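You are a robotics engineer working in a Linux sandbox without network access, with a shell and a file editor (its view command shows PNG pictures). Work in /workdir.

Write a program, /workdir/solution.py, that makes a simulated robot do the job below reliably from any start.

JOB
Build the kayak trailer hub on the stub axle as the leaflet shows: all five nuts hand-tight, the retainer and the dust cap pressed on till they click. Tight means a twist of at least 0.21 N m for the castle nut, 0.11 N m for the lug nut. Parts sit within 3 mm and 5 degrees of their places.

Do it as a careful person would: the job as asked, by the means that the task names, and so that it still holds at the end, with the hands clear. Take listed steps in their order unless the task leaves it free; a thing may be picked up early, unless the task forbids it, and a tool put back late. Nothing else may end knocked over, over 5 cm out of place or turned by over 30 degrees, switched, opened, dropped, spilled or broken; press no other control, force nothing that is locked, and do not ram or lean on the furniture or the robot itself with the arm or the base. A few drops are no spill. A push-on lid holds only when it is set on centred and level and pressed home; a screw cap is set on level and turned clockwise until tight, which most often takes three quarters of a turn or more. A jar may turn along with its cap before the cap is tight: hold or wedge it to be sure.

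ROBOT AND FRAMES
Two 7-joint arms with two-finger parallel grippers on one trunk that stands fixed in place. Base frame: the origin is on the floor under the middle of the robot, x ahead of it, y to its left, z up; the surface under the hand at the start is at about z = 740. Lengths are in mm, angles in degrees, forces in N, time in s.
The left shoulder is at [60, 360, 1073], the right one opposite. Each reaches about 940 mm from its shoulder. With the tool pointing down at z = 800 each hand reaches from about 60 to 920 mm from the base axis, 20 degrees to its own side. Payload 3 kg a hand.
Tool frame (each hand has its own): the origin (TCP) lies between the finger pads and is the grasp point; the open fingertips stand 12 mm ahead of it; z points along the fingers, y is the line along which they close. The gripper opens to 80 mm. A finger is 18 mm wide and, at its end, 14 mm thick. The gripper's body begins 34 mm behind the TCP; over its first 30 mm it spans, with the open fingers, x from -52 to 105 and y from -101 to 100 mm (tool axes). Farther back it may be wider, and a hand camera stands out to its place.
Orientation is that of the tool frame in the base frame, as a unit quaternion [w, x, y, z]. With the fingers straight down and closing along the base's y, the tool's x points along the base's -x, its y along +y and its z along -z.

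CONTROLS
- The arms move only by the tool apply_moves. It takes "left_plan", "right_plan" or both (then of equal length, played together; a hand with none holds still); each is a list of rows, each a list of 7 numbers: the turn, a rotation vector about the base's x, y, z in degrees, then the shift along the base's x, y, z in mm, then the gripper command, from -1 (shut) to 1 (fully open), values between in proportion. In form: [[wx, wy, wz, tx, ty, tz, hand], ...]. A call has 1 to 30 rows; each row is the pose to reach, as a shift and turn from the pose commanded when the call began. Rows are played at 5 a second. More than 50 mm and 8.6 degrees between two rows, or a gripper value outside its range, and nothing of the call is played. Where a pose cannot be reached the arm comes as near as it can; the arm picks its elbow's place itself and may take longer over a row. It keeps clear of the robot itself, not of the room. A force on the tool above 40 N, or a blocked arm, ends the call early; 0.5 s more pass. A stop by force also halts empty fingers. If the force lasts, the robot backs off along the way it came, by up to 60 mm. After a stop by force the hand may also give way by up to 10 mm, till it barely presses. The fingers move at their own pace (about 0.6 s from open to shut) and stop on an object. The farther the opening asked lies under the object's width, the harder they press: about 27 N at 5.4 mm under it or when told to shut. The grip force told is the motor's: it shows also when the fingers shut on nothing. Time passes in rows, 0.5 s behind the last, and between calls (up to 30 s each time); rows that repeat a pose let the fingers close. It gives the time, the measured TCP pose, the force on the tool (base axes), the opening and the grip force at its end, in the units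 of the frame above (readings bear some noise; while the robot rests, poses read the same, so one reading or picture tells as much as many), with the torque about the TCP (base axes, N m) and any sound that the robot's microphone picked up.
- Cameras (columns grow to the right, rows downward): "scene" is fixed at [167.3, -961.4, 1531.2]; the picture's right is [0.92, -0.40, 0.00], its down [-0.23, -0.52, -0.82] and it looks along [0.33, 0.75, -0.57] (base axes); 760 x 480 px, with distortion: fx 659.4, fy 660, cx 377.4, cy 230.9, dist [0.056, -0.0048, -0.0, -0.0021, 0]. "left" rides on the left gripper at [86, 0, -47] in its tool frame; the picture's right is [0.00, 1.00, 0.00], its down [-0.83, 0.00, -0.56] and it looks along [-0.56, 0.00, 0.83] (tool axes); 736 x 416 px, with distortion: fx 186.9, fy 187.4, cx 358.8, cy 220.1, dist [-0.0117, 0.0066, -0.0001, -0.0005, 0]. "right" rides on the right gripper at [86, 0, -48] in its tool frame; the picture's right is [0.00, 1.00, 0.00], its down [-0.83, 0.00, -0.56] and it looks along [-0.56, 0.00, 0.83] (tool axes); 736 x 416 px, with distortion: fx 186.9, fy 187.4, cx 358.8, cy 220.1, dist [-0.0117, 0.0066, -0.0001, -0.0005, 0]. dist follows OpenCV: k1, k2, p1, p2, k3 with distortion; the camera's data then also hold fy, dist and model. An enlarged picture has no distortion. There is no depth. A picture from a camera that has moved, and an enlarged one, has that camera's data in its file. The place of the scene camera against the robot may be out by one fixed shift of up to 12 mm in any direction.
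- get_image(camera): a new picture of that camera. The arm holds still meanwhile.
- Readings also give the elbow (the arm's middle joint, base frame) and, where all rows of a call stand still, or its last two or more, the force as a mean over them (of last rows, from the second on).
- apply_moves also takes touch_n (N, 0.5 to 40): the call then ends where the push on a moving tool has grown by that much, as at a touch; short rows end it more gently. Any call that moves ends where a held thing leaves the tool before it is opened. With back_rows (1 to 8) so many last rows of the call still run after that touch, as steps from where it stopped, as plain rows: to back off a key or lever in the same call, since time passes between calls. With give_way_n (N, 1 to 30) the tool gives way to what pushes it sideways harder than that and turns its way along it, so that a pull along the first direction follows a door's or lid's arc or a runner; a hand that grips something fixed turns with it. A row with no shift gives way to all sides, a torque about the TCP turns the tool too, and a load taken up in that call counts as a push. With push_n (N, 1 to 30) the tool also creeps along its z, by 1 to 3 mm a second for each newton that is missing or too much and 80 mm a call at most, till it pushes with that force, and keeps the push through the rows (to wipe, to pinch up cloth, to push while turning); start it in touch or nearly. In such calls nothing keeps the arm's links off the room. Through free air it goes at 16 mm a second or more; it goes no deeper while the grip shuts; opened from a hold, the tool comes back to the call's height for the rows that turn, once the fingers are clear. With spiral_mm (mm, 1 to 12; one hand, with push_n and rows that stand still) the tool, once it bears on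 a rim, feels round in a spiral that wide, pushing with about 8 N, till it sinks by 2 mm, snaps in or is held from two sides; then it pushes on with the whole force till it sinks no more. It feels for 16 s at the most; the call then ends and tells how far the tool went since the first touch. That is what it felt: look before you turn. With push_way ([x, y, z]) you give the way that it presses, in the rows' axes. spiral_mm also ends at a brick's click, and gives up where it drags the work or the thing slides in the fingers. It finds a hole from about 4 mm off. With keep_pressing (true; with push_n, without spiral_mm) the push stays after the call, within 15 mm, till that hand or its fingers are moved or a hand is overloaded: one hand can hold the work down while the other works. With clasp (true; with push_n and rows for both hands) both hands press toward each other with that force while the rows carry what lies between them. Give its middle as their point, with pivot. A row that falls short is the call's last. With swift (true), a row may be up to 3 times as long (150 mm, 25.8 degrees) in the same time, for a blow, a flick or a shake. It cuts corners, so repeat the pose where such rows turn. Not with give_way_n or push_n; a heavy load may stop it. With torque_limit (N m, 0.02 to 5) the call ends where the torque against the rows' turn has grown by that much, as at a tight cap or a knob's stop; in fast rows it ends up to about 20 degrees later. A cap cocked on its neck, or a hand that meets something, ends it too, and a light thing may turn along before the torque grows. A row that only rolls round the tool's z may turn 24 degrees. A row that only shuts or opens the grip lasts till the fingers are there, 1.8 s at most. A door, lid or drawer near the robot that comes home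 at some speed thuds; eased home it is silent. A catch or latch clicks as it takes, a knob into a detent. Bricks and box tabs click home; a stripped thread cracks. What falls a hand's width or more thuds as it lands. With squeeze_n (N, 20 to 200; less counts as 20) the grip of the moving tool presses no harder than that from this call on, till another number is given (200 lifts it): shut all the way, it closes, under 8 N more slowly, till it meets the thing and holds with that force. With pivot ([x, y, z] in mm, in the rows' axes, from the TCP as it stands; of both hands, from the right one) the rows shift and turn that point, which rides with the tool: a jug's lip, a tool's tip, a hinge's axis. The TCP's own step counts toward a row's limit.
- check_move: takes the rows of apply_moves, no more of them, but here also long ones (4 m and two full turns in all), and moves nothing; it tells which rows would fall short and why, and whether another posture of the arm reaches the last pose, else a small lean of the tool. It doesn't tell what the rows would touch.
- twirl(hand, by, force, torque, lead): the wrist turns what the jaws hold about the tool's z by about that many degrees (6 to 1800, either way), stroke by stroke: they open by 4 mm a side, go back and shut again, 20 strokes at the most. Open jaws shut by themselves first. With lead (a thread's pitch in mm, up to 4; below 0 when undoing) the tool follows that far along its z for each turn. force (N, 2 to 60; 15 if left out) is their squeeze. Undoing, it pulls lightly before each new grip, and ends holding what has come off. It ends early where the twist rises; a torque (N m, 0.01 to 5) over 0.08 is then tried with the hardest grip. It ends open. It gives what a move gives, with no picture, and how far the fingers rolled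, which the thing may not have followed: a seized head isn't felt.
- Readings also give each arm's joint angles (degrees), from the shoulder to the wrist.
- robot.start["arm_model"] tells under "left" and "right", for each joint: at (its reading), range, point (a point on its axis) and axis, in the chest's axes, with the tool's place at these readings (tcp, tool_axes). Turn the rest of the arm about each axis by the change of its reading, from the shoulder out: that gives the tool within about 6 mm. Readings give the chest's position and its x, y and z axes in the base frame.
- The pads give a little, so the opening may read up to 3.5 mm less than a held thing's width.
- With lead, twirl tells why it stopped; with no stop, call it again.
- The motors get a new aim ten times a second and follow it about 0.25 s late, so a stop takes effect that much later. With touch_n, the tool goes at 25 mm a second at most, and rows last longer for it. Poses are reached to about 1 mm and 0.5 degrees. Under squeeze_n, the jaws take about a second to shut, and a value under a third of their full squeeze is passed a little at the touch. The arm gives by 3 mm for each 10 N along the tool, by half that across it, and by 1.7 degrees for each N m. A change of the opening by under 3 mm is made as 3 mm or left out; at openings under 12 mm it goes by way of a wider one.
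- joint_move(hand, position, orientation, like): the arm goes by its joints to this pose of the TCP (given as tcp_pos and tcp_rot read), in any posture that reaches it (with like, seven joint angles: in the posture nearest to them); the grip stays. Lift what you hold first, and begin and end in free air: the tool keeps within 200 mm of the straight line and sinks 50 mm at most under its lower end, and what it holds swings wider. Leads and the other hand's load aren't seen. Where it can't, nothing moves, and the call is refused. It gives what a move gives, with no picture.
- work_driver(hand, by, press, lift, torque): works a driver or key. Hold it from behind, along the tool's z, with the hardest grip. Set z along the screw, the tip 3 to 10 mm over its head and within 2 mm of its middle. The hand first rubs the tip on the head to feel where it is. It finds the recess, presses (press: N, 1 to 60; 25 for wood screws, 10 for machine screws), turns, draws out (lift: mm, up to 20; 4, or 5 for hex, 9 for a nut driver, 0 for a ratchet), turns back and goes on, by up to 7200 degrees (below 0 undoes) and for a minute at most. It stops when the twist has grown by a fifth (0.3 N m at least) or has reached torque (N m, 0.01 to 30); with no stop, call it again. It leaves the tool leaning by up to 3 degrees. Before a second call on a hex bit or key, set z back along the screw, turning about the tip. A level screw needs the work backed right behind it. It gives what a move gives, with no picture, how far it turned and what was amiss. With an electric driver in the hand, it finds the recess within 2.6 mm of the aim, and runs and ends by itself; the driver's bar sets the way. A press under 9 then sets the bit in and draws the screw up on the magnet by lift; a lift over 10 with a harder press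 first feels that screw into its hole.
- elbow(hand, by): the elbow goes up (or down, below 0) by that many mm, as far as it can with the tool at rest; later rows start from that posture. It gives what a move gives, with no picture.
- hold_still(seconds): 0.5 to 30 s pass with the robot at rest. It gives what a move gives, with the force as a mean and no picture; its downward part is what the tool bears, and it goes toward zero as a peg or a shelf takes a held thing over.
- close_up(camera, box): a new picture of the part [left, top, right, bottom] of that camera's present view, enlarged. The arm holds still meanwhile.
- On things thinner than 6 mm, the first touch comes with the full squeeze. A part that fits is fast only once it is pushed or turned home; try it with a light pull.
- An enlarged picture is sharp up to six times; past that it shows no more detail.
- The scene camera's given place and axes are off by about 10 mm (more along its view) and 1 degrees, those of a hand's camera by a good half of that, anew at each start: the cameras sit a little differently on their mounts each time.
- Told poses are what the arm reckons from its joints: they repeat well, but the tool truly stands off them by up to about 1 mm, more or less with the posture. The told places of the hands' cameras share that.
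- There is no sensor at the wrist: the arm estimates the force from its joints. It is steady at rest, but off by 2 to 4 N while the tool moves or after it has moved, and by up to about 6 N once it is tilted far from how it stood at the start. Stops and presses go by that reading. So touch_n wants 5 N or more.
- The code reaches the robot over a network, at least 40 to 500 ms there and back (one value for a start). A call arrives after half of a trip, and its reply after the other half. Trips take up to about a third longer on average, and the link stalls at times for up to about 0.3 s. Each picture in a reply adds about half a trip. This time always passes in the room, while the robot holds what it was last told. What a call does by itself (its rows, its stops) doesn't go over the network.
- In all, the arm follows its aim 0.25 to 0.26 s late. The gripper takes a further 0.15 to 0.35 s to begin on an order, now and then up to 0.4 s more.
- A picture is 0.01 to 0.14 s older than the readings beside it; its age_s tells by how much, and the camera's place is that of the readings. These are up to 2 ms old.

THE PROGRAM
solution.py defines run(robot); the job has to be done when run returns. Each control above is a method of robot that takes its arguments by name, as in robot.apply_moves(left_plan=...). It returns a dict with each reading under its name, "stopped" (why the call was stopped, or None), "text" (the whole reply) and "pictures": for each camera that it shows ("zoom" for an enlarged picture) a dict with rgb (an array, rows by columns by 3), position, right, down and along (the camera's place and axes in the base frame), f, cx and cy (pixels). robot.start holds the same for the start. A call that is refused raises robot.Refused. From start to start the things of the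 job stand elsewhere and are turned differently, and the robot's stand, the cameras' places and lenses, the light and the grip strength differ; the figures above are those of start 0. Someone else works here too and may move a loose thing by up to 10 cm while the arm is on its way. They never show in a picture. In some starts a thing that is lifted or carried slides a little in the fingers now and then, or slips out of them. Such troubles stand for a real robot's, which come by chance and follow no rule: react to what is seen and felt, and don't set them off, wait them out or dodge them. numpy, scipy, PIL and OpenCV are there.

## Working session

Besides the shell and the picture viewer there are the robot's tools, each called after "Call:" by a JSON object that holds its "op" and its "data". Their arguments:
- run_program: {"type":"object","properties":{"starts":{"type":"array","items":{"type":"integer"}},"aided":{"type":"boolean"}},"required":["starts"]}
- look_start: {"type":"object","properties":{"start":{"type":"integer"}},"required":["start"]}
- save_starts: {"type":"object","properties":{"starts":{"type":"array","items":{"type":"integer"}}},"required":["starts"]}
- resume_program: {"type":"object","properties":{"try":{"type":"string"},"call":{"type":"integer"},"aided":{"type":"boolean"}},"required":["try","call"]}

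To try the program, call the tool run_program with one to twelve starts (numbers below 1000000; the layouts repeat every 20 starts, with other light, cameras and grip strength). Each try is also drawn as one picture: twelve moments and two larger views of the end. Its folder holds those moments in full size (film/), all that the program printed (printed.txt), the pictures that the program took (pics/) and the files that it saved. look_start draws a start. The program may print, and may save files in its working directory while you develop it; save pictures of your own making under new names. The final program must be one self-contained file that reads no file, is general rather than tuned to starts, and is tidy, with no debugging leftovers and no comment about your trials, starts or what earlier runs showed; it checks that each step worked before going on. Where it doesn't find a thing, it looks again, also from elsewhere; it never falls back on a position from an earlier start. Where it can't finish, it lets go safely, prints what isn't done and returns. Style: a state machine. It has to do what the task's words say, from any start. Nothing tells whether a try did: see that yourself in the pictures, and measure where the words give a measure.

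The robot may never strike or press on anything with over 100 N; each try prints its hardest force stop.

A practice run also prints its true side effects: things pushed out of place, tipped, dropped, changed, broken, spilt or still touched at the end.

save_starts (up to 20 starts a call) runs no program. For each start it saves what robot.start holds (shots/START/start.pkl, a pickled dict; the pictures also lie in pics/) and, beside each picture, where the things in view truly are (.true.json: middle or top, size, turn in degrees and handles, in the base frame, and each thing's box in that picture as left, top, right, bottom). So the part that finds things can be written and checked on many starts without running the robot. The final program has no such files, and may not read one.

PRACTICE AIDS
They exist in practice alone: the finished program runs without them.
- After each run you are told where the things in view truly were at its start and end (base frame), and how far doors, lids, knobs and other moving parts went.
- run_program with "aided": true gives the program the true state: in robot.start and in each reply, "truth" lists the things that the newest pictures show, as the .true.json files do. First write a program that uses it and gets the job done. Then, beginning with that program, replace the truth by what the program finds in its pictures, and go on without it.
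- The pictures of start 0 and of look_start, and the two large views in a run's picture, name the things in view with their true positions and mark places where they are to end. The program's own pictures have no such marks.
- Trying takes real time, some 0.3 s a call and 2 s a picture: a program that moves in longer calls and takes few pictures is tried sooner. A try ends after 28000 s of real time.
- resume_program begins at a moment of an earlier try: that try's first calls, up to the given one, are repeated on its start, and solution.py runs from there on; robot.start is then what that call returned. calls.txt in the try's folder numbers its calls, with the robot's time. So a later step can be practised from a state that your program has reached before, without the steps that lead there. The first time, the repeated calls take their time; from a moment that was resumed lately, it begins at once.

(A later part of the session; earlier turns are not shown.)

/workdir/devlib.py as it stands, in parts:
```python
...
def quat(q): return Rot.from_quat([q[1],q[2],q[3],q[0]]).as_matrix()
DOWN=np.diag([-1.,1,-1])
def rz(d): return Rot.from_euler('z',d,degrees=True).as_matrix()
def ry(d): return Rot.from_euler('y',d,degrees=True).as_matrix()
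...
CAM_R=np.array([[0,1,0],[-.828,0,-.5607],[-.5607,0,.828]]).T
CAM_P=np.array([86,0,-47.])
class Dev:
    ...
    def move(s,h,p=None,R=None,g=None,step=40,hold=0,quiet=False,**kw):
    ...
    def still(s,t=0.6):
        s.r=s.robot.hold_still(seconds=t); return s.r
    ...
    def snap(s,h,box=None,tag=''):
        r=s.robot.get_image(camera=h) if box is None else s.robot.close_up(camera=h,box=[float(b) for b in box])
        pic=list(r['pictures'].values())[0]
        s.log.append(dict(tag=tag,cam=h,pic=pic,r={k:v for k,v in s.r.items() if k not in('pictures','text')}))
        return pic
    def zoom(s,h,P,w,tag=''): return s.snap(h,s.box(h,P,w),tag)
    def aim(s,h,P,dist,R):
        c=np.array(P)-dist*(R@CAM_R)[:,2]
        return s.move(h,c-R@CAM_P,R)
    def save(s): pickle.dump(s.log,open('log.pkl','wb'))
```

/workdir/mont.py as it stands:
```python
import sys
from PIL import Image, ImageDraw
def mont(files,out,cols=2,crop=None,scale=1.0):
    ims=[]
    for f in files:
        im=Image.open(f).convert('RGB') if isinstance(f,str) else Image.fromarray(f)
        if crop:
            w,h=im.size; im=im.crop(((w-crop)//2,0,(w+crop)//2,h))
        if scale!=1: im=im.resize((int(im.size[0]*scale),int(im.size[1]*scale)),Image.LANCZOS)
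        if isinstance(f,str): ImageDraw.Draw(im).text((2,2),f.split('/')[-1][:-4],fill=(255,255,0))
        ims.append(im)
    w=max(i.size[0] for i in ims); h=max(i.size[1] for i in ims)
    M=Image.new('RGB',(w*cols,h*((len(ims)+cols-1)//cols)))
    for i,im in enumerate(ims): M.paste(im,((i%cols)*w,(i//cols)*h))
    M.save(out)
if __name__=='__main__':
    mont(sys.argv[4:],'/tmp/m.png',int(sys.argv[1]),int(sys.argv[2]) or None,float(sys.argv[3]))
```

```bash
cd /workdir; cat > /tmp/a.py <<'EOF'
import pickle, numpy as np, sys
sys.path.insert(0,'/workdir')
from devlib import *
from mont import mont
L=pickle.load(open('runs/004_start0/log.pkl','rb'))
for e in L:
    h=e['cam']; p=np.array(e['r'][h+'_tcp_pos']); R=quat(e['r'][h+'_tcp_rot']); pic=e['pic']
    C=np.array([pic['right'],pic['down'],pic['along']]).T
    if e['tag'] in('fingers',) or len(sys.argv)<2:
      print(e['tag'],h,e['r'][h+'_finger_gap'],np.round(R.T@(pic['position']-p),2),np.round(Rot.from_matrix(CAM_R.T@R.T@C).as_rotvec(degrees=True),2),pic['f'],pic['cx'],pic['cy'])
mont([L[i]['pic']['rgb'] for i in (1,2,3,5,7,24)],'/tmp/m.png',2)
EOF
python3 /tmp/a.py | head -32
```

```text
fingers full right 80.2 [ 86.49   0.   -47.06] [-0.08 -0.05 -0.07] 186.9 358.8 220.1
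fingers right 80.2 [ 86.49   0.   -47.06] [-0.07 -0.05 -0.07] 380.2 364.9 -21.1
fingerL right 80.2 [ 86.49   0.   -47.06] [-0.08 -0.05 -0.07] 595.7 779.2 -142.9
fingerR right 80.2 [ 86.49   0.   -47.06] [-0.07 -0.05 -0.07] 595.7 -52.3 -143.2
fingers right 60.0 [ 86.49   0.   -47.06] [-0.07 -0.05 -0.07] 380.2 364.9 -21.1
fingers right 39.9 [ 86.49   0.   -47.06] [-0.07 -0.05 -0.07] 380.2 364.9 -21.1
fingers right 20.1 [ 86.49   0.   -46.96] [-0.07 -0.05 -0.07] 380.2 364.9 -21.1
fingers right 0.0 [ 86.49   0.   -47.06] [-0.07 -0.05 -0.07] 380.2 364.9 -21.1
cal right 79.8 [ 85.9    0.84 -46.67] [ 0.03 -0.08  0.  ] 516.6 364.1 222.0
cal right 79.8 [ 85.72   0.82 -46.67] [-0.02 -0.02 -0.07] 516.6 364.1 222.0
cal right 79.8 [ 85.32   0.81 -46.87] [0.01 0.05 0.05] 516.6 364.1 222.0
cal right 79.8 [ 85.64   0.94 -47.1 ] [0.02 0.01 0.01] 516.6 364.1 222.0
cal right 79.8 [ 85.49   0.91 -46.66] [0.05 0.02 0.03] 516.6 364.1 222.0
cal right 79.8 [ 85.91   0.79 -46.76] [ 0.05  0.05 -0.03] 516.6 364.1 222.0
cal right 79.8 [ 85.91   0.79 -46.66] [ 0.06  0.05 -0.03] 516.6 364.1 222.0
cal right 79.8 [ 86.51   0.95 -46.79] [-0.   -0.04 -0.07] 516.6 364.1 222.0
cal right 79.8 [ 86.05   0.32 -46.67] [-0.04 -0.09  0.  ] 516.6 364.1 222.0
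cal right 79.8 [ 86.2    0.82 -46.86] [-0.01 -0.08 -0.08] 516.6 364.1 222.0
cal right 79.8 [ 86.19   0.41 -46.87] [-0.03 -0.02 -0.05] 516.6 364.1 222.0
cal right 79.8 [ 86.18   0.57 -46.95] [-0.03 -0.07 -0.11] 516.6 364.1 222.0
cal right 79.8 [ 86.1    0.59 -46.6 ] [ 0.02 -0.09 -0.06] 516.6 364.1 222.0
cal right 79.8 [ 85.91   0.49 -46.77] [ 0.    0.02 -0.  ] 516.6 364.1 222.0
fingers full left 80.2 [ 84.68  -0.73 -47.97] [0.01 0.08 0.07] 186.9 358.8 220.1
fingers left 80.2 [ 84.77  -0.78 -47.97] [0.01 0.09 0.07] 380.2 364.9 -21.1
fingerL left 80.2 [ 84.77  -0.78 -47.97] [0.01 0.09 0.07] 595.7 779.2 -142.9
fingerR left 80.2 [ 84.77  -0.78 -47.97] [0.01 0.09 0.07] 595.7 -52.3 -143.2
fingers left 60.0 [ 84.77  -0.78 -48.07] [0.01 0.09 0.07] 380.2 364.9 -21.1
fingers left 39.9 [ 84.77  -0.78 -48.07] [0.01 0.09 0.07] 380.2 364.9 -21.1
fingers left 20.1 [ 84.77  -0.78 -48.07] [0.01 0.09 0.07] 380.2 364.9 -21.1
fingers left 0.0 [ 84.77  -0.78 -48.07] [0.01 0.09 0.07] 380.2 364.9 -21.1
cal left 80.2 [ 84.8    0.2  -47.87] [-0.04 -0.03 -0.07] 516.6 364.1 222.0
cal left 80.2 [ 84.95   0.27 -48.17] [ 0.05  0.   -0.  ] 516.6 364.1 222.0
```

View /tmp/m.png

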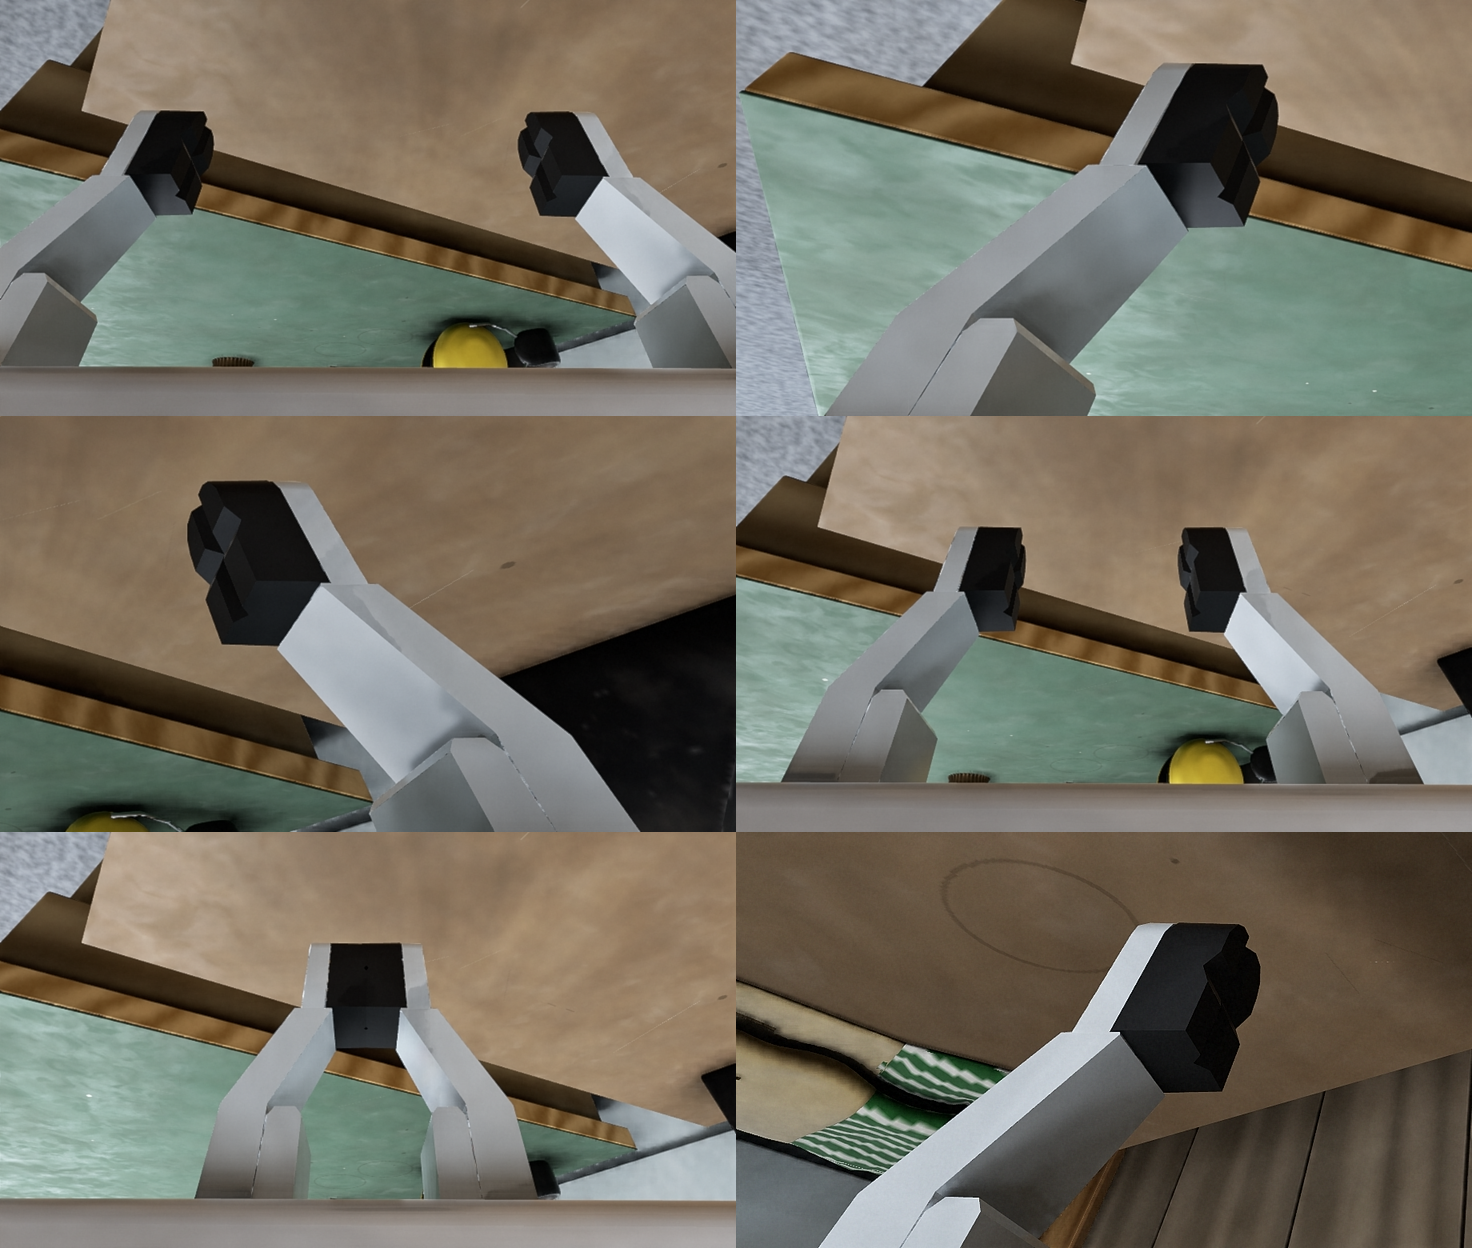

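```bash
cd /workdir; cat > ba.py <<'EOF'
import pickle, numpy as np, sys, cv2
from devlib import *
from scipy.optimize import least_squares
from scipy.sparse import lil_matrix
def tracks(E):
    sift=cv2.SIFT_create(4000,contrastThreshold=0.03)
    F=[sift.detectAndCompute(cv2.cvtColor(e['pic']['rgb'],cv2.COLOR_RGB2GRAY),None) for e in E]
    par={}
    def find(a):
        while par.setdefault(a,a)!=a: a=par[a]
        return a
    bf=cv2.BFMatcher()
    for i in range(len(E)):
        for j in range(i):
            m=[a for a,b in bf.knnMatch(F[i][1],F[j][1],k=2) if a.distance<0.65*b.distance]
            if len(m)<20: continue
            A=np.float32([F[i][0][a.queryIdx].pt for a in m]);B=np.float32([F[j][0][a.trainIdx].pt for a in m])
            H,ok=cv2.findHomography(A,B,cv2.RANSAC,1.5)
            if H is None or ok.sum()<20: continue
            for a,k in zip(m,ok.ravel()):
                if k: par[find((i,a.queryIdx))]=find((j,a.trainIdx))
    T={}
    for a in list(par): T.setdefault(find(a),[]).append(a)
    T=[t for t in T.values() if len(t)>=4 and len({a[0] for a in t})==len(t)]
    return [[(i,np.array(F[i][0][k].pt)-0.25) for i,k in t] for t in T]
def run(E,h):
    T=tracks(E)
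    C=np.array([np.array([e['pic']['right'],e['pic']['down'],e['pic']['along']]).T for e in E])
    C=Rot.from_matrix(C).as_matrix()
    Rt=C@CAM_R.T
    K=np.array([[e['pic'][k] for k in('f','cx','cy')] for e in E])
    pc=np.array([e['pic']['position'] for e in E]); pt=np.array([e['r'][h+'_tcp_pos'] for e in E])+Rt@CAM_P
    ci=np.array([i for t in T for i,_ in t]); pi=np.array([n for n,t in enumerate(T) for _ in t]); uv=np.array([u for t in T for _,u in t])
    xy=(uv-K[ci,1:])/K[ci,:1]
    def tri(P,Cm):
        d=np.einsum('nij,nj->ni',Cm[ci],np.c_[xy,np.ones(len(xy))]); d/=np.linalg.norm(d,axis=1)[:,None]
        M=np.eye(3)-d[:,:,None]*d[:,None,:]
        A=np.zeros((len(T),3,3)); b=np.zeros((len(T),3)); np.add.at(A,pi,M); np.add.at(b,pi,np.einsum('nij,nj->ni',M,P[ci]))
        X=np.linalg.solve(A,b[...,None])[...,0]
        q=np.einsum('nji,nj->ni',Cm[ci],X[pi]-P[ci])
        return ((q[:,:2]/q[:,2:]-xy)*K[ci,:1])
    for name,P0 in (('cam',pc),('tcp',pt)):
        def f(x): return tri(P0+Rt@x[:3],C@Rot.from_rotvec(x[3:6],degrees=True).as_matrix()).ravel()
        s=least_squares(f,np.zeros(6),loss='cauchy',f_scale=0.5)
        print(h,name,len(T),np.round(s.x,2),'med',np.median(abs(s.fun)).round(3))
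        def g(x):
            e=x[6:].reshape(-1,3)
            return np.r_[tri(P0+Rt@x[:3]+e,C@Rot.from_rotvec(x[3:6],degrees=True).as_matrix()).ravel(),e.ravel()*0.5]
        s2=least_squares(g,np.r_[s.x,np.zeros(3*len(E))],loss='soft_l1',f_scale=0.5)
        print('   free pos',np.round(s2.x[:6],2),'med',np.median(abs(s2.fun)).round(3),'rms e',s2.x[6:].std().round(3))
if __name__=='__main__':
    L=pickle.load(open(sys.argv[1]+'/log.pkl','rb'))
    for h in('left','right'): run([e for e in L if e['cam']==h and e['tag']=='cal'],h)
EOF
time python3 ba.py runs/004_start0
```

```text
left cam 536 [ 2.81  2.03  3.15  0.03 -0.02 -0.25] med 0.167
   free pos [ 1.97  2.39  3.3   0.12 -0.08 -0.22] med 0.107 rms e 0.126
left tcp 536 [ 2.45  2.18  3.06 -0.02 -0.06 -0.27] med 0.144
   free pos [ 1.8   2.27  2.58  0.11 -0.08 -0.22] med 0.107 rms e 0.119
right cam 749 [ 0.61 -0.65  0.91 -0.27  0.04 -0.18] med 0.165
   free pos [-0.05 -0.16  0.88 -0.17 -0.01 -0.15] med 0.09 rms e 0.134
right tcp 749 [-0.2  -1.18  0.15 -0.23  0.18 -0.2 ] med 0.181
   free pos [-0.7   0.03  0.48 -0.17 -0.01 -0.15] med 0.09 rms e 0.129
real	0m6.736s
user	0m11.799s
sys	0m0.313s
```

```bash
cd /workdir
cat > exp.py <<'EOF'
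def run(robot):
    d=Dev(robot)
    for h,o,sg in (('right','left',-1),('left','right',1)):
        d.move(o,[400,-sg*600,1150],DOWN)
        d.move(h,[520,sg*300,1050],DOWN); d.move(h,[470,sg*500,800],DOWN@rz(0) ); d.move(h,R=rz(-sg*75)@ry(20)@DOWN); d.still()
        d.snap(h,tag='fingers full')
        for g in (1,0.3,-0.4):
            d.move(h,g=g,hold=5); d.still()
            k=(g+1)*40
            d.snap(h,[180,250,540,415],'fingers')
            for s in (-1,1):
                c=360+s*(k*2.0+22)
                d.snap(h,[c-62,275,c+62,345],'fingertip'); 
                c=360+s*(k*2.8+40)
                d.snap(h,[c-80,325,c+80,415],'fingerbase')
        d.move(h,[470,sg*500,1050],DOWN,g=1)
        d.move(h,[600,sg*100,1080],ry(-45)@DOWN)
        R0=ry(-45)@DOWN
        for P in ([770,sg*20,1020],[690,sg*20,1100]):
            d.move(h,P,R0)
            for a in (0,-40,-80,-40,0,40,80,120,160,80,0):
                d.move(h,P,R0@rz(sg*a))
                d.still(1.0); d.snap(h,[230,80,490,240],'cal%d'%P[0])
        d.move(h,[450,sg*200,1080],DOWN)
    d.move('left',[400,600,1150],DOWN)
    h='right'
    d.move(h,[520,-250,1000],DOWN)
    A=np.array([655,2,0])
    for yaw,tilt,z,dist,w in [(0,0,840,220,90),(45,20,830,220,90),(90,35,830,220,95),(90,35,880,150,35),(90,35,780,200,45),(0,35,830,220,95),(0,-10,830,220,95)]:
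        P=A+[0,0,z]; d.move(h,[520,-250,1000]); d.aim(h,P,dist,rz(yaw)@ry(-tilt)@DOWN); d.still(1.0); d.zoom(h,P,w,'axle')
    d.move(h,[450,-300,1080],DOWN); d.move(h,[400,-600,1150],DOWN)
    h='left'
    A=np.array([727,133,0])
    for yaw,tilt,z,dist,w in [(0,0,810,220,70),(-45,20,800,220,70),(-90,40,790,220,70),(-20,-25,820,200,40)]:
        P=A+[0,0,z]; d.move(h,[600,300,1000]); d.aim(h,P,dist,rz(yaw)@ry(-tilt)@DOWN); d.still(1.0); d.zoom(h,P,w,'hub')
    d.move(h,[600,300,1000],DOWN)
    for P,w in (([715,290,748],30),([788,-14,755],45)):
        for yaw,tilt in ((-20,0),(-20,20)):
            d.move(h,[600,200,1000]); d.aim(h,P,260 if P[1]<0 else 170,rz(yaw)@ry(-tilt)@DOWN); d.still(1.0); d.zoom(h,P,w,'part')
    d.move(h,[600,200,1000],DOWN); d.aim(h,[920,18,860],330,ry(-20)@DOWN); d.still()
    for b in ([240,130,360,200],[360,130,480,200],[240,190,360,260],[360,190,480,260]): d.snap(h,b,'leaf')
    d.save()
EOF
cat devlib.py exp.py > solution.py
```

```text
(no output)
```

Call:
{"op": "run_program", "data": {"starts": [0]}}

```text
start 0: the program ran to its end; ended at 327 s after 268 calls; force stops 0; side effects: none; picture: runs/005_start0/film.png
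truly, at the start (base frame, mm): grease seal middle [546.0, 26.0, 744.0], turned 7.0 degrees; taper bearing middle [715.0, 290.0, 748.0], turned 172.0 degrees; taper bearing middle [516.0, -139.0, 747.0], turned -81.0 degrees; alloy wheel hub middle [727.0, 133.0, 786.0], turned -176.0 degrees; spindle washer middle [788.0, -14.0, 760.0], turned -75.0 degrees; castle nut middle [607.0, -116.0, 749.0], turned 156.0 degrees; blue nut retainer middle [568.0, -327.0, 746.0], turned -53.0 degrees; lug nut middle [545.0, 162.0, 749.0], turned -27.0 degrees; lug nut middle [650.0, 409.0, 749.0], turned -144.0 degrees; lug nut middle [566.0, -250.0, 749.0], turned 76.0 degrees; lug nut middle [645.0, -245.0, 749.0], turned -25.0 degrees; dust cap middle [461.0, 14.0, 756.0], turned 127.0 degrees
truly, at the end (base frame, mm): grease seal middle [546.0, 26.0, 744.0], turned 7.0 degrees; taper bearing middle [715.0, 290.0, 748.0], turned 172.0 degrees; taper bearing middle [516.0, -139.0, 747.0], turned -81.0 degrees; alloy wheel hub middle [727.0, 133.0, 786.0], turned -176.0 degrees; spindle washer middle [788.0, -14.0, 760.0], turned -75.0 degrees; castle nut middle [607.0, -116.0, 749.0], turned 156.0 degrees; blue nut retainer middle [568.0, -327.0, 746.0], turned -53.0 degrees; lug nut middle [545.0, 162.0, 749.0], turned -27.0 degrees; lug nut middle [650.0, 409.0, 749.0], turned -144.0 degrees; lug nut middle [566.0, -250.0, 749.0], turned 76.0 degrees; lug nut middle [645.0, -245.0, 749.0], turned -25.0 degrees; dust cap middle [461.0, 14.0, 756.0], turned 127.0 degrees; leaflet middle [946.0, 18.0, 873.0], turned -90.0 degrees; washer stand middle [788.0, -14.0, 752.0], turned -75.0 degrees
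SHORT [751.83761734 123.9598466  938.5353449 ] [-21.43761734  24.7401534    8.9646551 ] ['time_s: 297.3']
SHORT [731.82329574   6.44664821 923.28      ] [-10.82329574  15.45335179   5.42      ] ['time_s: 314.4']
```

```bash
cd /workdir; cat > /tmp/a.py <<'EOF'
import pickle, numpy as np, sys
sys.path.insert(0,'/workdir')
from devlib import *
from mont import mont
L=pickle.load(open('runs/005_start0/log.pkl','rb'))
for n,e in enumerate(L):
    h=e['cam']; p=np.array(e['r'][h+'_tcp_pos']); pic=e['pic']
    C=np.array([pic['right'],pic['down'],pic['along']]).T; R=C@CAM_R.T
    if e['tag']=='cal770' and h=='right':
      print(n,e['tag'],h,p,np.round(R.T@(pic['position']-p),2),np.round(pic['position']-p-R@[86,0,-47],2),e['r'][h+'_joint angles'])
print([(n,e['tag']) for n,e in enumerate(L) if e['tag'] in('axle','hub','part','leaf','fingers')])
mont([e['pic']['rgb'][::-1,::-1][:,130:-130] for e in L if e['tag'] in('axle','hub','part')][1:13],'/tmp/m.png',3)
EOF
python3 /tmp/a.py
```

```text
16 cal770 right [ 770.3  -19.7 1019.6] [ 86.5    0.64 -47.35] [-0.6   0.64 -0.1 ] [-3.4, 38.5, 37.8, 90.1, -78.8, 35.8, 78.8]
17 cal770 right [ 770.4  -20.1 1020. ] [ 8.657e+01  3.000e-02 -4.751e+01] [-0.65  0.39  0.06] [-1.1, 37.4, 34.5, 90.3, -77.2, 34.3, 118.7]
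18 cal770 right [ 770.4  -20.2 1020.5] [ 86.51  -0.62 -47.18] [-0.63  0.4  -0.38] [59.5, 38.8, -39.2, 96.7, -3.8, 12.3, 118.9]
19 cal770 right [ 770.   -19.9 1019.6] [ 86.78   0.39 -47.29] [-0.44  0.8  -0.04] [57.2, 37.8, -36.8, 96.6, -9.9, 12.5, 83.2]
20 cal770 right [ 770.5  -20.1 1019.7] [ 86.3    0.88 -47.29] [-0.42  0.88 -0.01] [50.5, 35.4, -29.6, 95.8, -23.0, 13.7, 52.4]
21 cal770 right [ 770.2  -20.5 1019.7] [ 85.59   0.99 -47.23] [-0.39  1.02 -0.06] [43.3, 33.6, -21.5, 94.9, -33.8, 15.5, 19.1]
22 cal770 right [ 770.1  -20.1 1020.3] [ 85.42   0.98 -46.82] [-0.49  0.74 -0.73] [36.8, 32.6, -13.8, 93.9, -42.2, 18.0, -15.7]
23 cal770 right [ 769.8  -19.6 1020. ] [ 85.02   0.44 -47.16] [-0.72  0.64 -0.49] [31.0, 32.2, -6.9, 93.1, -49.2, 19.9, -51.7]
24 cal770 right [ 770.3  -19.8 1020.2] [ 84.82  -0.1  -47.28] [-0.97  0.5  -0.55] [25.4, 32.2, -0.1, 92.5, -54.1, 21.8, -89.4]
25 cal770 right [ 769.7  -19.8 1019.7] [ 85.24   1.01 -47.13] [-0.69  0.93 -0.52] [36.2, 32.6, -13.1, 93.8, -43.6, 18.0, -14.5]
26 cal770 right [ 769.8  -20.  1019.9] [ 86.41   0.71 -46.95] [-0.25  0.71 -0.32] [49.0, 34.9, -27.9, 95.7, -25.5, 14.1, 53.8]
[(1, 'fingers'), (6, 'fingers'), (11, 'fingers'), (39, 'fingers'), (44, 'fingers'), (49, 'fingers'), (76, 'axle'), (77, 'axle'), (78, 'axle'), (79, 'axle'), (80, 'axle'), (81, 'axle'), (82, 'axle'), (83, 'hub'), (84, 'hub'), (85, 'hub'), (86, 'hub'), (87, 'part'), (88, 'part'), (89, 'part'), (90, 'part'), (91, 'leaf'), (92, 'leaf'), (93, 'leaf'), (94, 'leaf')]
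```

View /tmp/m.png

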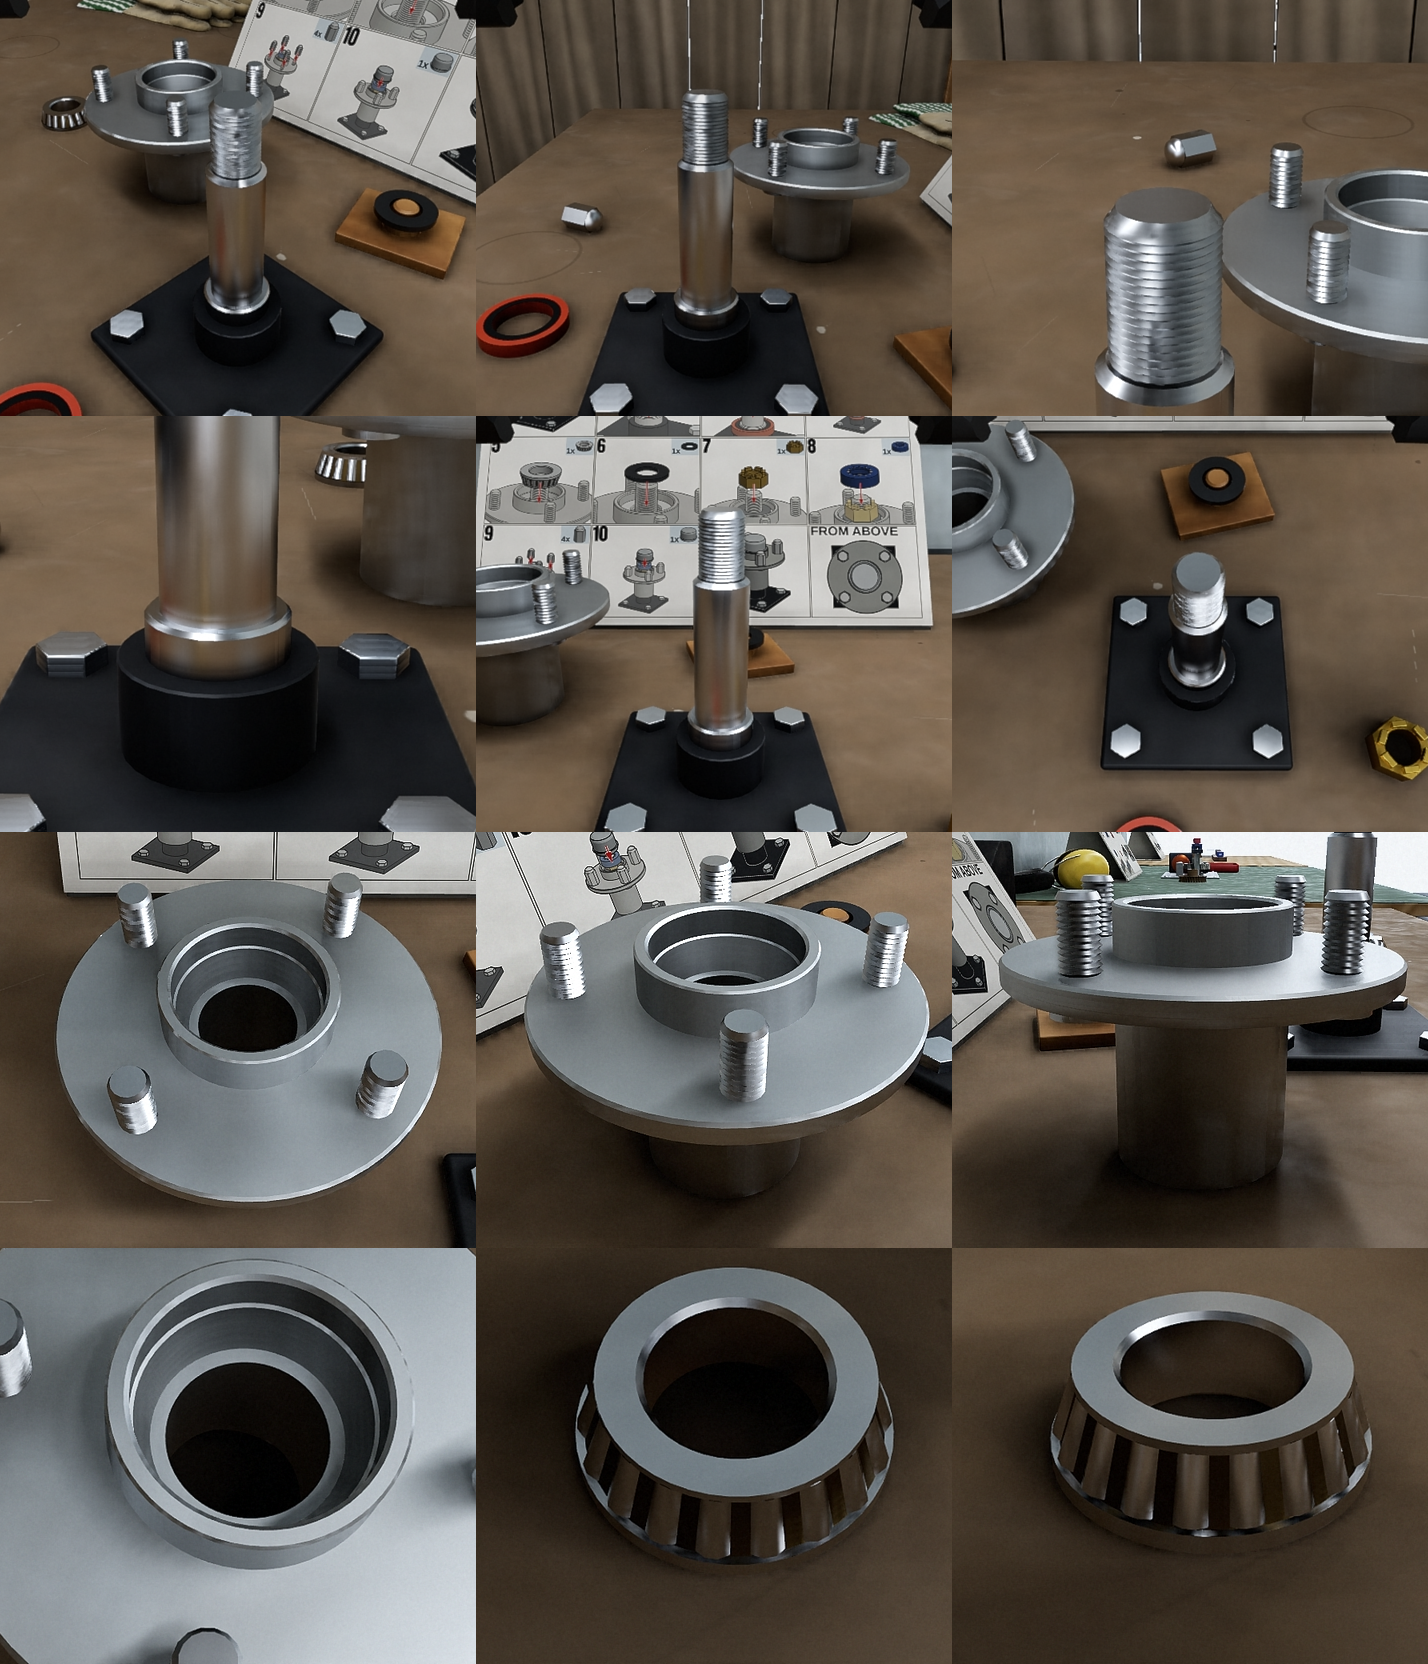

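```bash
cd /workdir; sed -i "s/e\['tag'\]=='cal'/e['tag'].startswith('cal')/" ba.py; time python3 ba.py runs/005_start0; python3 - <<'EOF'
import pickle,sys
sys.path.insert(0,'/workdir')
from mont import mont
L=pickle.load(open('/workdir/runs/005_start0/log.pkl','rb'))
mont([L[i]['pic']['rgb'][::-1,::-1] for i in (91,92,93,94)],'/tmp/m.png',2)
EOF
```

```text
left cam 1045 [ 2.24  4.17 -1.23  0.03 -0.79  0.8 ] med 0.208
   free pos [ 2.06  1.14 -4.58  0.08  0.37 -0.99] med 0.135 rms e 0.164
left tcp 1045 [ 1.91  5.41 -5.97  0.02 -1.29  1.63] med 0.206
   free pos [  1.77   1.2  -11.69   0.08   0.38  -0.99] med 0.135 rms e 0.134
right cam 1361 [-0.28  1.3  -6.55 -0.13 -0.67  0.88] med 0.186
   free pos [-0.06 -2.32  0.06 -0.18  0.74 -1.22] med 0.129 rms e 0.132
right tcp 1361 [-0.7   6.4  12.08 -0.19 -2.54  3.62] med 0.207
   free pos [-0.51 -2.08  6.82 -0.18  0.71 -1.17] med 0.129 rms e 0.134
real	0m19.282s
user	0m30.903s
sys	0m0.495s
```

View /tmp/m.png

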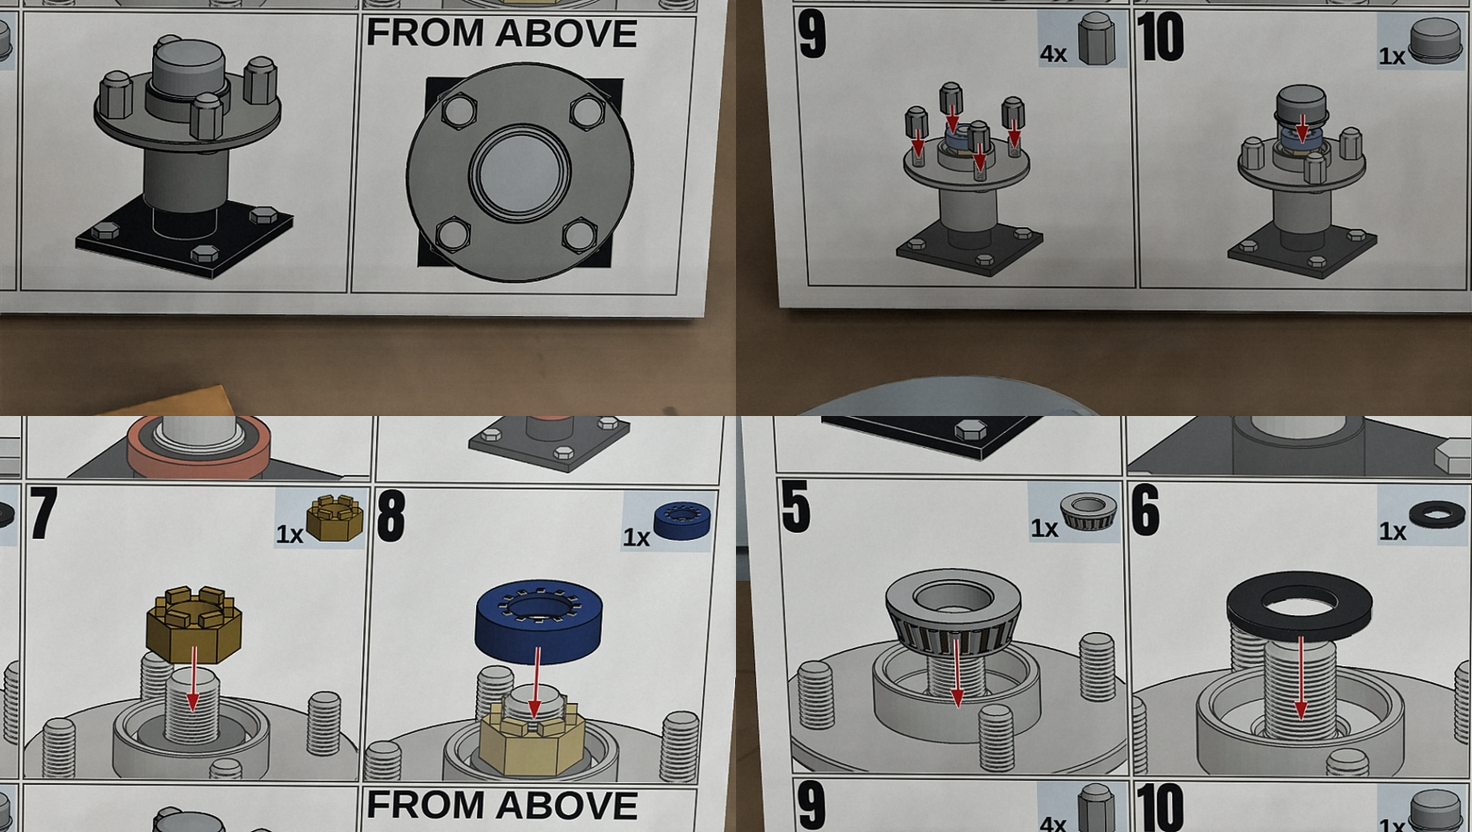

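```bash
cd /workdir; cat > /tmp/a.py <<'EOF'
import sys; sys.path.insert(0,'/workdir')
from ba import *
L=pickle.load(open('runs/004_start0/log.pkl','rb'))+pickle.load(open('runs/005_start0/log.pkl','rb'))
for h in('left','right'): run([e for e in L if e['cam']==h and e['tag'].startswith('cal')],h)
EOF
time python3 /tmp/a.py; python3 - <<'EOF'
import pickle,sys,numpy as np,cv2
sys.path.insert(0,'/workdir')
from mont import mont
L=pickle.load(open('/workdir/runs/005_start0/log.pkl','rb'))
def grid(im):
    im=(255*(im/255.)**0.6).astype(np.uint8).copy()
    for x in range(0,736,50): cv2.line(im,(x,0),(x,6),(255,255,0)); cv2.putText(im,str(x),(x,16),0,0.35,(255,255,0))
    for y in range(0,416,50): cv2.line(im,(0,y),(6,y),(255,255,0)); cv2.putText(im,str(y),(8,y+4),0,0.35,(255,255,0))
    return im
mont([grid(L[i]['pic']['rgb']) for i in (2,4,3,5)],'/tmp/m.png',2)
EOF
```

```text
left cam 1343 [ 2.35  2.21  3.52  0.04 -0.06 -0.31] med 0.219
   free pos [ 2.06  2.43  3.44  0.07 -0.09 -0.3 ] med 0.144 rms e 0.161
left tcp 1343 [ 2.02  2.14  3.19  0.03 -0.05 -0.25] med 0.209
   free pos [ 1.8   2.44  3.01  0.07 -0.09 -0.29] med 0.144 rms e 0.134
right cam 1761 [-0.16 -0.58  0.16 -0.15  0.05 -0.19] med 0.2
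   free pos [-0.06 -0.4   0.23 -0.17  0.03 -0.19] med 0.132 rms e 0.132
right tcp 1761 [-0.35 -0.39  0.05 -0.19  0.04 -0.17] med 0.218
   free pos [-0.51 -0.26  0.03 -0.17  0.02 -0.19] med 0.133 rms e 0.134
real	0m31.154s
user	0m46.198s
sys	0m0.879s
```

View /tmp/m.png

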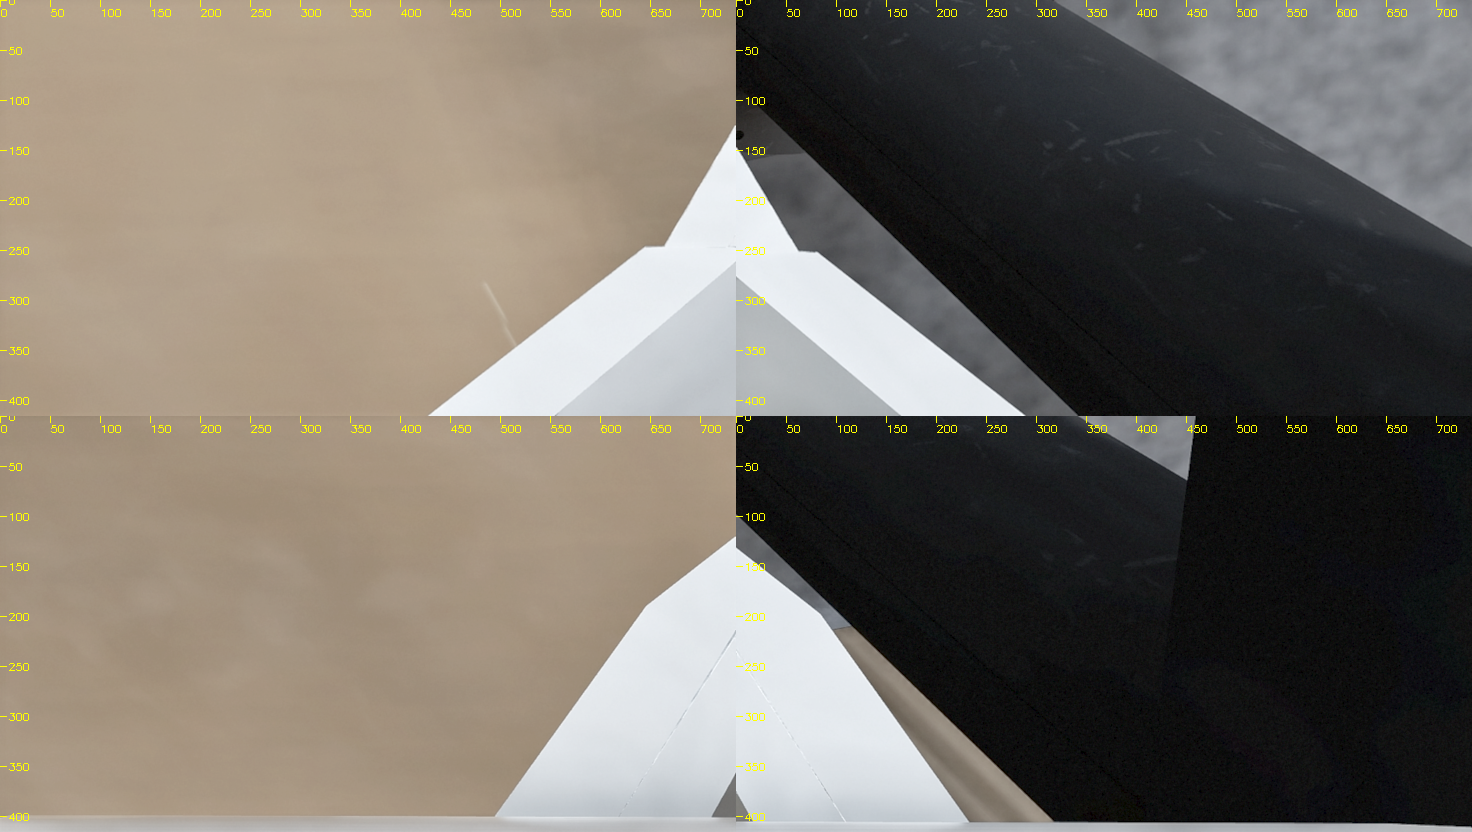

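```bash
cd /workdir
cat > fingerfit.py <<'EOF'
import pickle, numpy as np, cv2
from devlib import *
from scipy.ndimage import map_coordinates
from scipy.optimize import least_squares
from mont import mont
MOUNT={'left':([1.8,2.44,3.0],[.07,-.09,-.29]),'right':([-.5,-.3,.05],[-.17,.02,-.19])}
L=pickle.load(open('runs/004_start0/log.pkl','rb'))+pickle.load(open('runs/005_start0/log.pkl','rb'))
# told mount axes, averaged
Rs=[Rot.from_matrix(quat(e['r'][e['cam']+'_tcp_rot']).T@np.array([e['pic'][k] for k in('right','down','along')]).T) for e in L if e['tag'].startswith('cal')]
M=Rot.concatenate(Rs).mean().as_matrix(); print(M.T.round(4), np.degrees(np.arctan2(-M[0,2],M[2,2])))
E=[e for e in L if e['tag'] in('fingers','fingerL','fingerR')]
def cam(h,x=None):
    t,r=MOUNT[h] if x is None else (x[:3],x[3:])
    return CAM_P+t, CAM_R@Rot.from_rotvec(r,degrees=True).as_matrix()
def proj(e,P,x=None):
    o,C=cam(e['cam'],x); q=(P-o)@C; p=e['pic']
    return p['f']*q[...,:2]/q[...,2:]+[p['cx'],p['cy']]
def place(e,V,s): return (V+[0,e['r'][e['cam']+'_finger_gap']/2,0])*[1,s,1]
picks={'tipo':((222,112),(310,112)),'tipb':((238,112),(329,112)),'stepi':((197,176),(301,176)),'stepo':((190,177),(292,177)),'blk':((222,174),(326,175)),
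 'blk2':((232,175),(333,176)),'padlow':((241,215),(336,215)),'knee':((95,275),(218,275)),'bot':((46,367),(196,367))}
e1,e2=L[5],L[7]
V={}
for k,(a,b) in picks.items():
    s=least_squares(lambda v:np.r_[proj(e1,place(e1,v,-1))-a,proj(e2,place(e2,v,-1))-b],[9,10,0]); V[k]=s.x; print(k,s.x.round(2),s.fun.round(1))
EOF
python3 fingerfit.py
```

```text
[[ 8.000e-04  1.000e+00  5.000e-04]
 [-8.276e-01  1.000e-03 -5.613e-01]
 [-5.613e-01 -0.000e+00  8.276e-01]] 34.14831563970825
tipo [11.95 12.62  7.25] [ 0.  -0.1 -0.   0.1]
tipb [14.39  8.05  5.47] [ 0.  -0.1 -0.   0.1]
stepi [13.11 12.41 -8.01] [ 0.  -0.2 -0.   0.2]
stepo [11.52 14.41 -7.35] [ 0.  -0.2 -0.   0.2]
blk [13.37  7.61 -7.84] [-0.   0.3  0.  -0.3]
blk2 [11.06  6.45 -6.78] [-0.   0.3  0.  -0.3]
padlow [-0.49  6.18 -8.92] [ 0.  -0.1 -0.   0.1]
knee [ 10.97  23.95 -23.09] [ 0.  -0.2 -0.   0.2]
bot [ 14.26  22.58 -34.28] [ 0.  -0.2 -0.   0.2]
```

```bash
cd /workdir; python3 - <<'EOF'
s=open('fingerfit.py').read()
s=s[:s.index("picks=")]
s=s.replace("def cam(h","CAM_R=Rot.from_euler('y',-34.148,degrees=True).as_matrix()@np.array([[0,1,0],[-1,0,0],[0,0,1]]).T\nprint(CAM_R.T)\ndef cam(h")
s+='''
E=[e for e in E if e['r'][e['cam']+'_finger_gap']>5]
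picks={'tipo':((222,112),(138,112)),'tipb':((238,112),(156,112)),'tipi':((285,111),(204,111)),'stepi':((197,176),(112,176)),'stepo':((190,177),(103,177)),'blk':((222,174),(128,175)),
 'blk2':((232,175),(139,175)),'padlow':((241,215),(156,215)),'padlowi':((279,214),(192,214))}
e1,e2=L[5],L[1]
V={}
for k,(a,b) in picks.items():
    s=least_squares(lambda v:np.r_[proj(e1,place(e1,v,-1))-a,proj(e2,place(e2,v,-1))-b],[9,10,0]); V[k]=s.x; print(k,s.x.round(2),s.fun.round(1))
ims=[]
for e in (L[4],L[5]):
    im=cv2.resize((255*(e['pic']['rgb'][90:400,:370]/255.)**.6).astype(np.uint8),None,fx=2,fy=2,interpolation=cv2.INTER_CUBIC)
    for x in range(0,370,20): cv2.line(im,(2*x,0),(2*x,6),(255,255,0)); cv2.putText(im,str(x),(2*x,16),0,0.35,(255,255,0))
    for y in range(100,400,20): cv2.line(im,(730,2*y-180),(740,2*y-180),(255,255,0)); cv2.putText(im,str(y),(705,2*y-176),0,0.35,(255,255,0))
    ims.append(im)
mont(ims,'/tmp/m.png',2)
'''
open('fingerfit.py','w').write(s)
EOF
python3 fingerfit.py
```

```text
[[ 8.000e-04  1.000e+00  5.000e-04]
 [-8.276e-01  1.000e-03 -5.613e-01]
 [-5.613e-01 -0.000e+00  8.276e-01]] 34.14831563970825
[[ 0.          1.          0.        ]
 [-0.82759036  0.         -0.56133251]
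 [-0.56133251  0.          0.82759036]]
tipo [ 7.57 14.5  10.32] [-0.   0.1  0.  -0.1]
tipb [ 5.68 11.4  11.72] [-0.   0.1  0.  -0.1]
tipi [ 4.94  0.09 12.6 ] [-0.   0.1  0.  -0.1]
stepi [-4.07 19.97  1.08] [-0.   0.1  0.  -0.1]
stepo [-2.21 20.68 -0.16] [-0.   0.1  0.  -0.1]
blk [ 4.78 10.82 -3.33] [-0.   0.6  0.  -0.6]
blk2 [ 3.84  8.98 -2.92] [-0.   0.1  0.  -0.1]
padlow [-11.67   9.51  -4.12] [-0.   0.1  0.  -0.1]
padlowi [-9.22  0.04 -4.96] [-0.   0.1  0.  -0.1]
```

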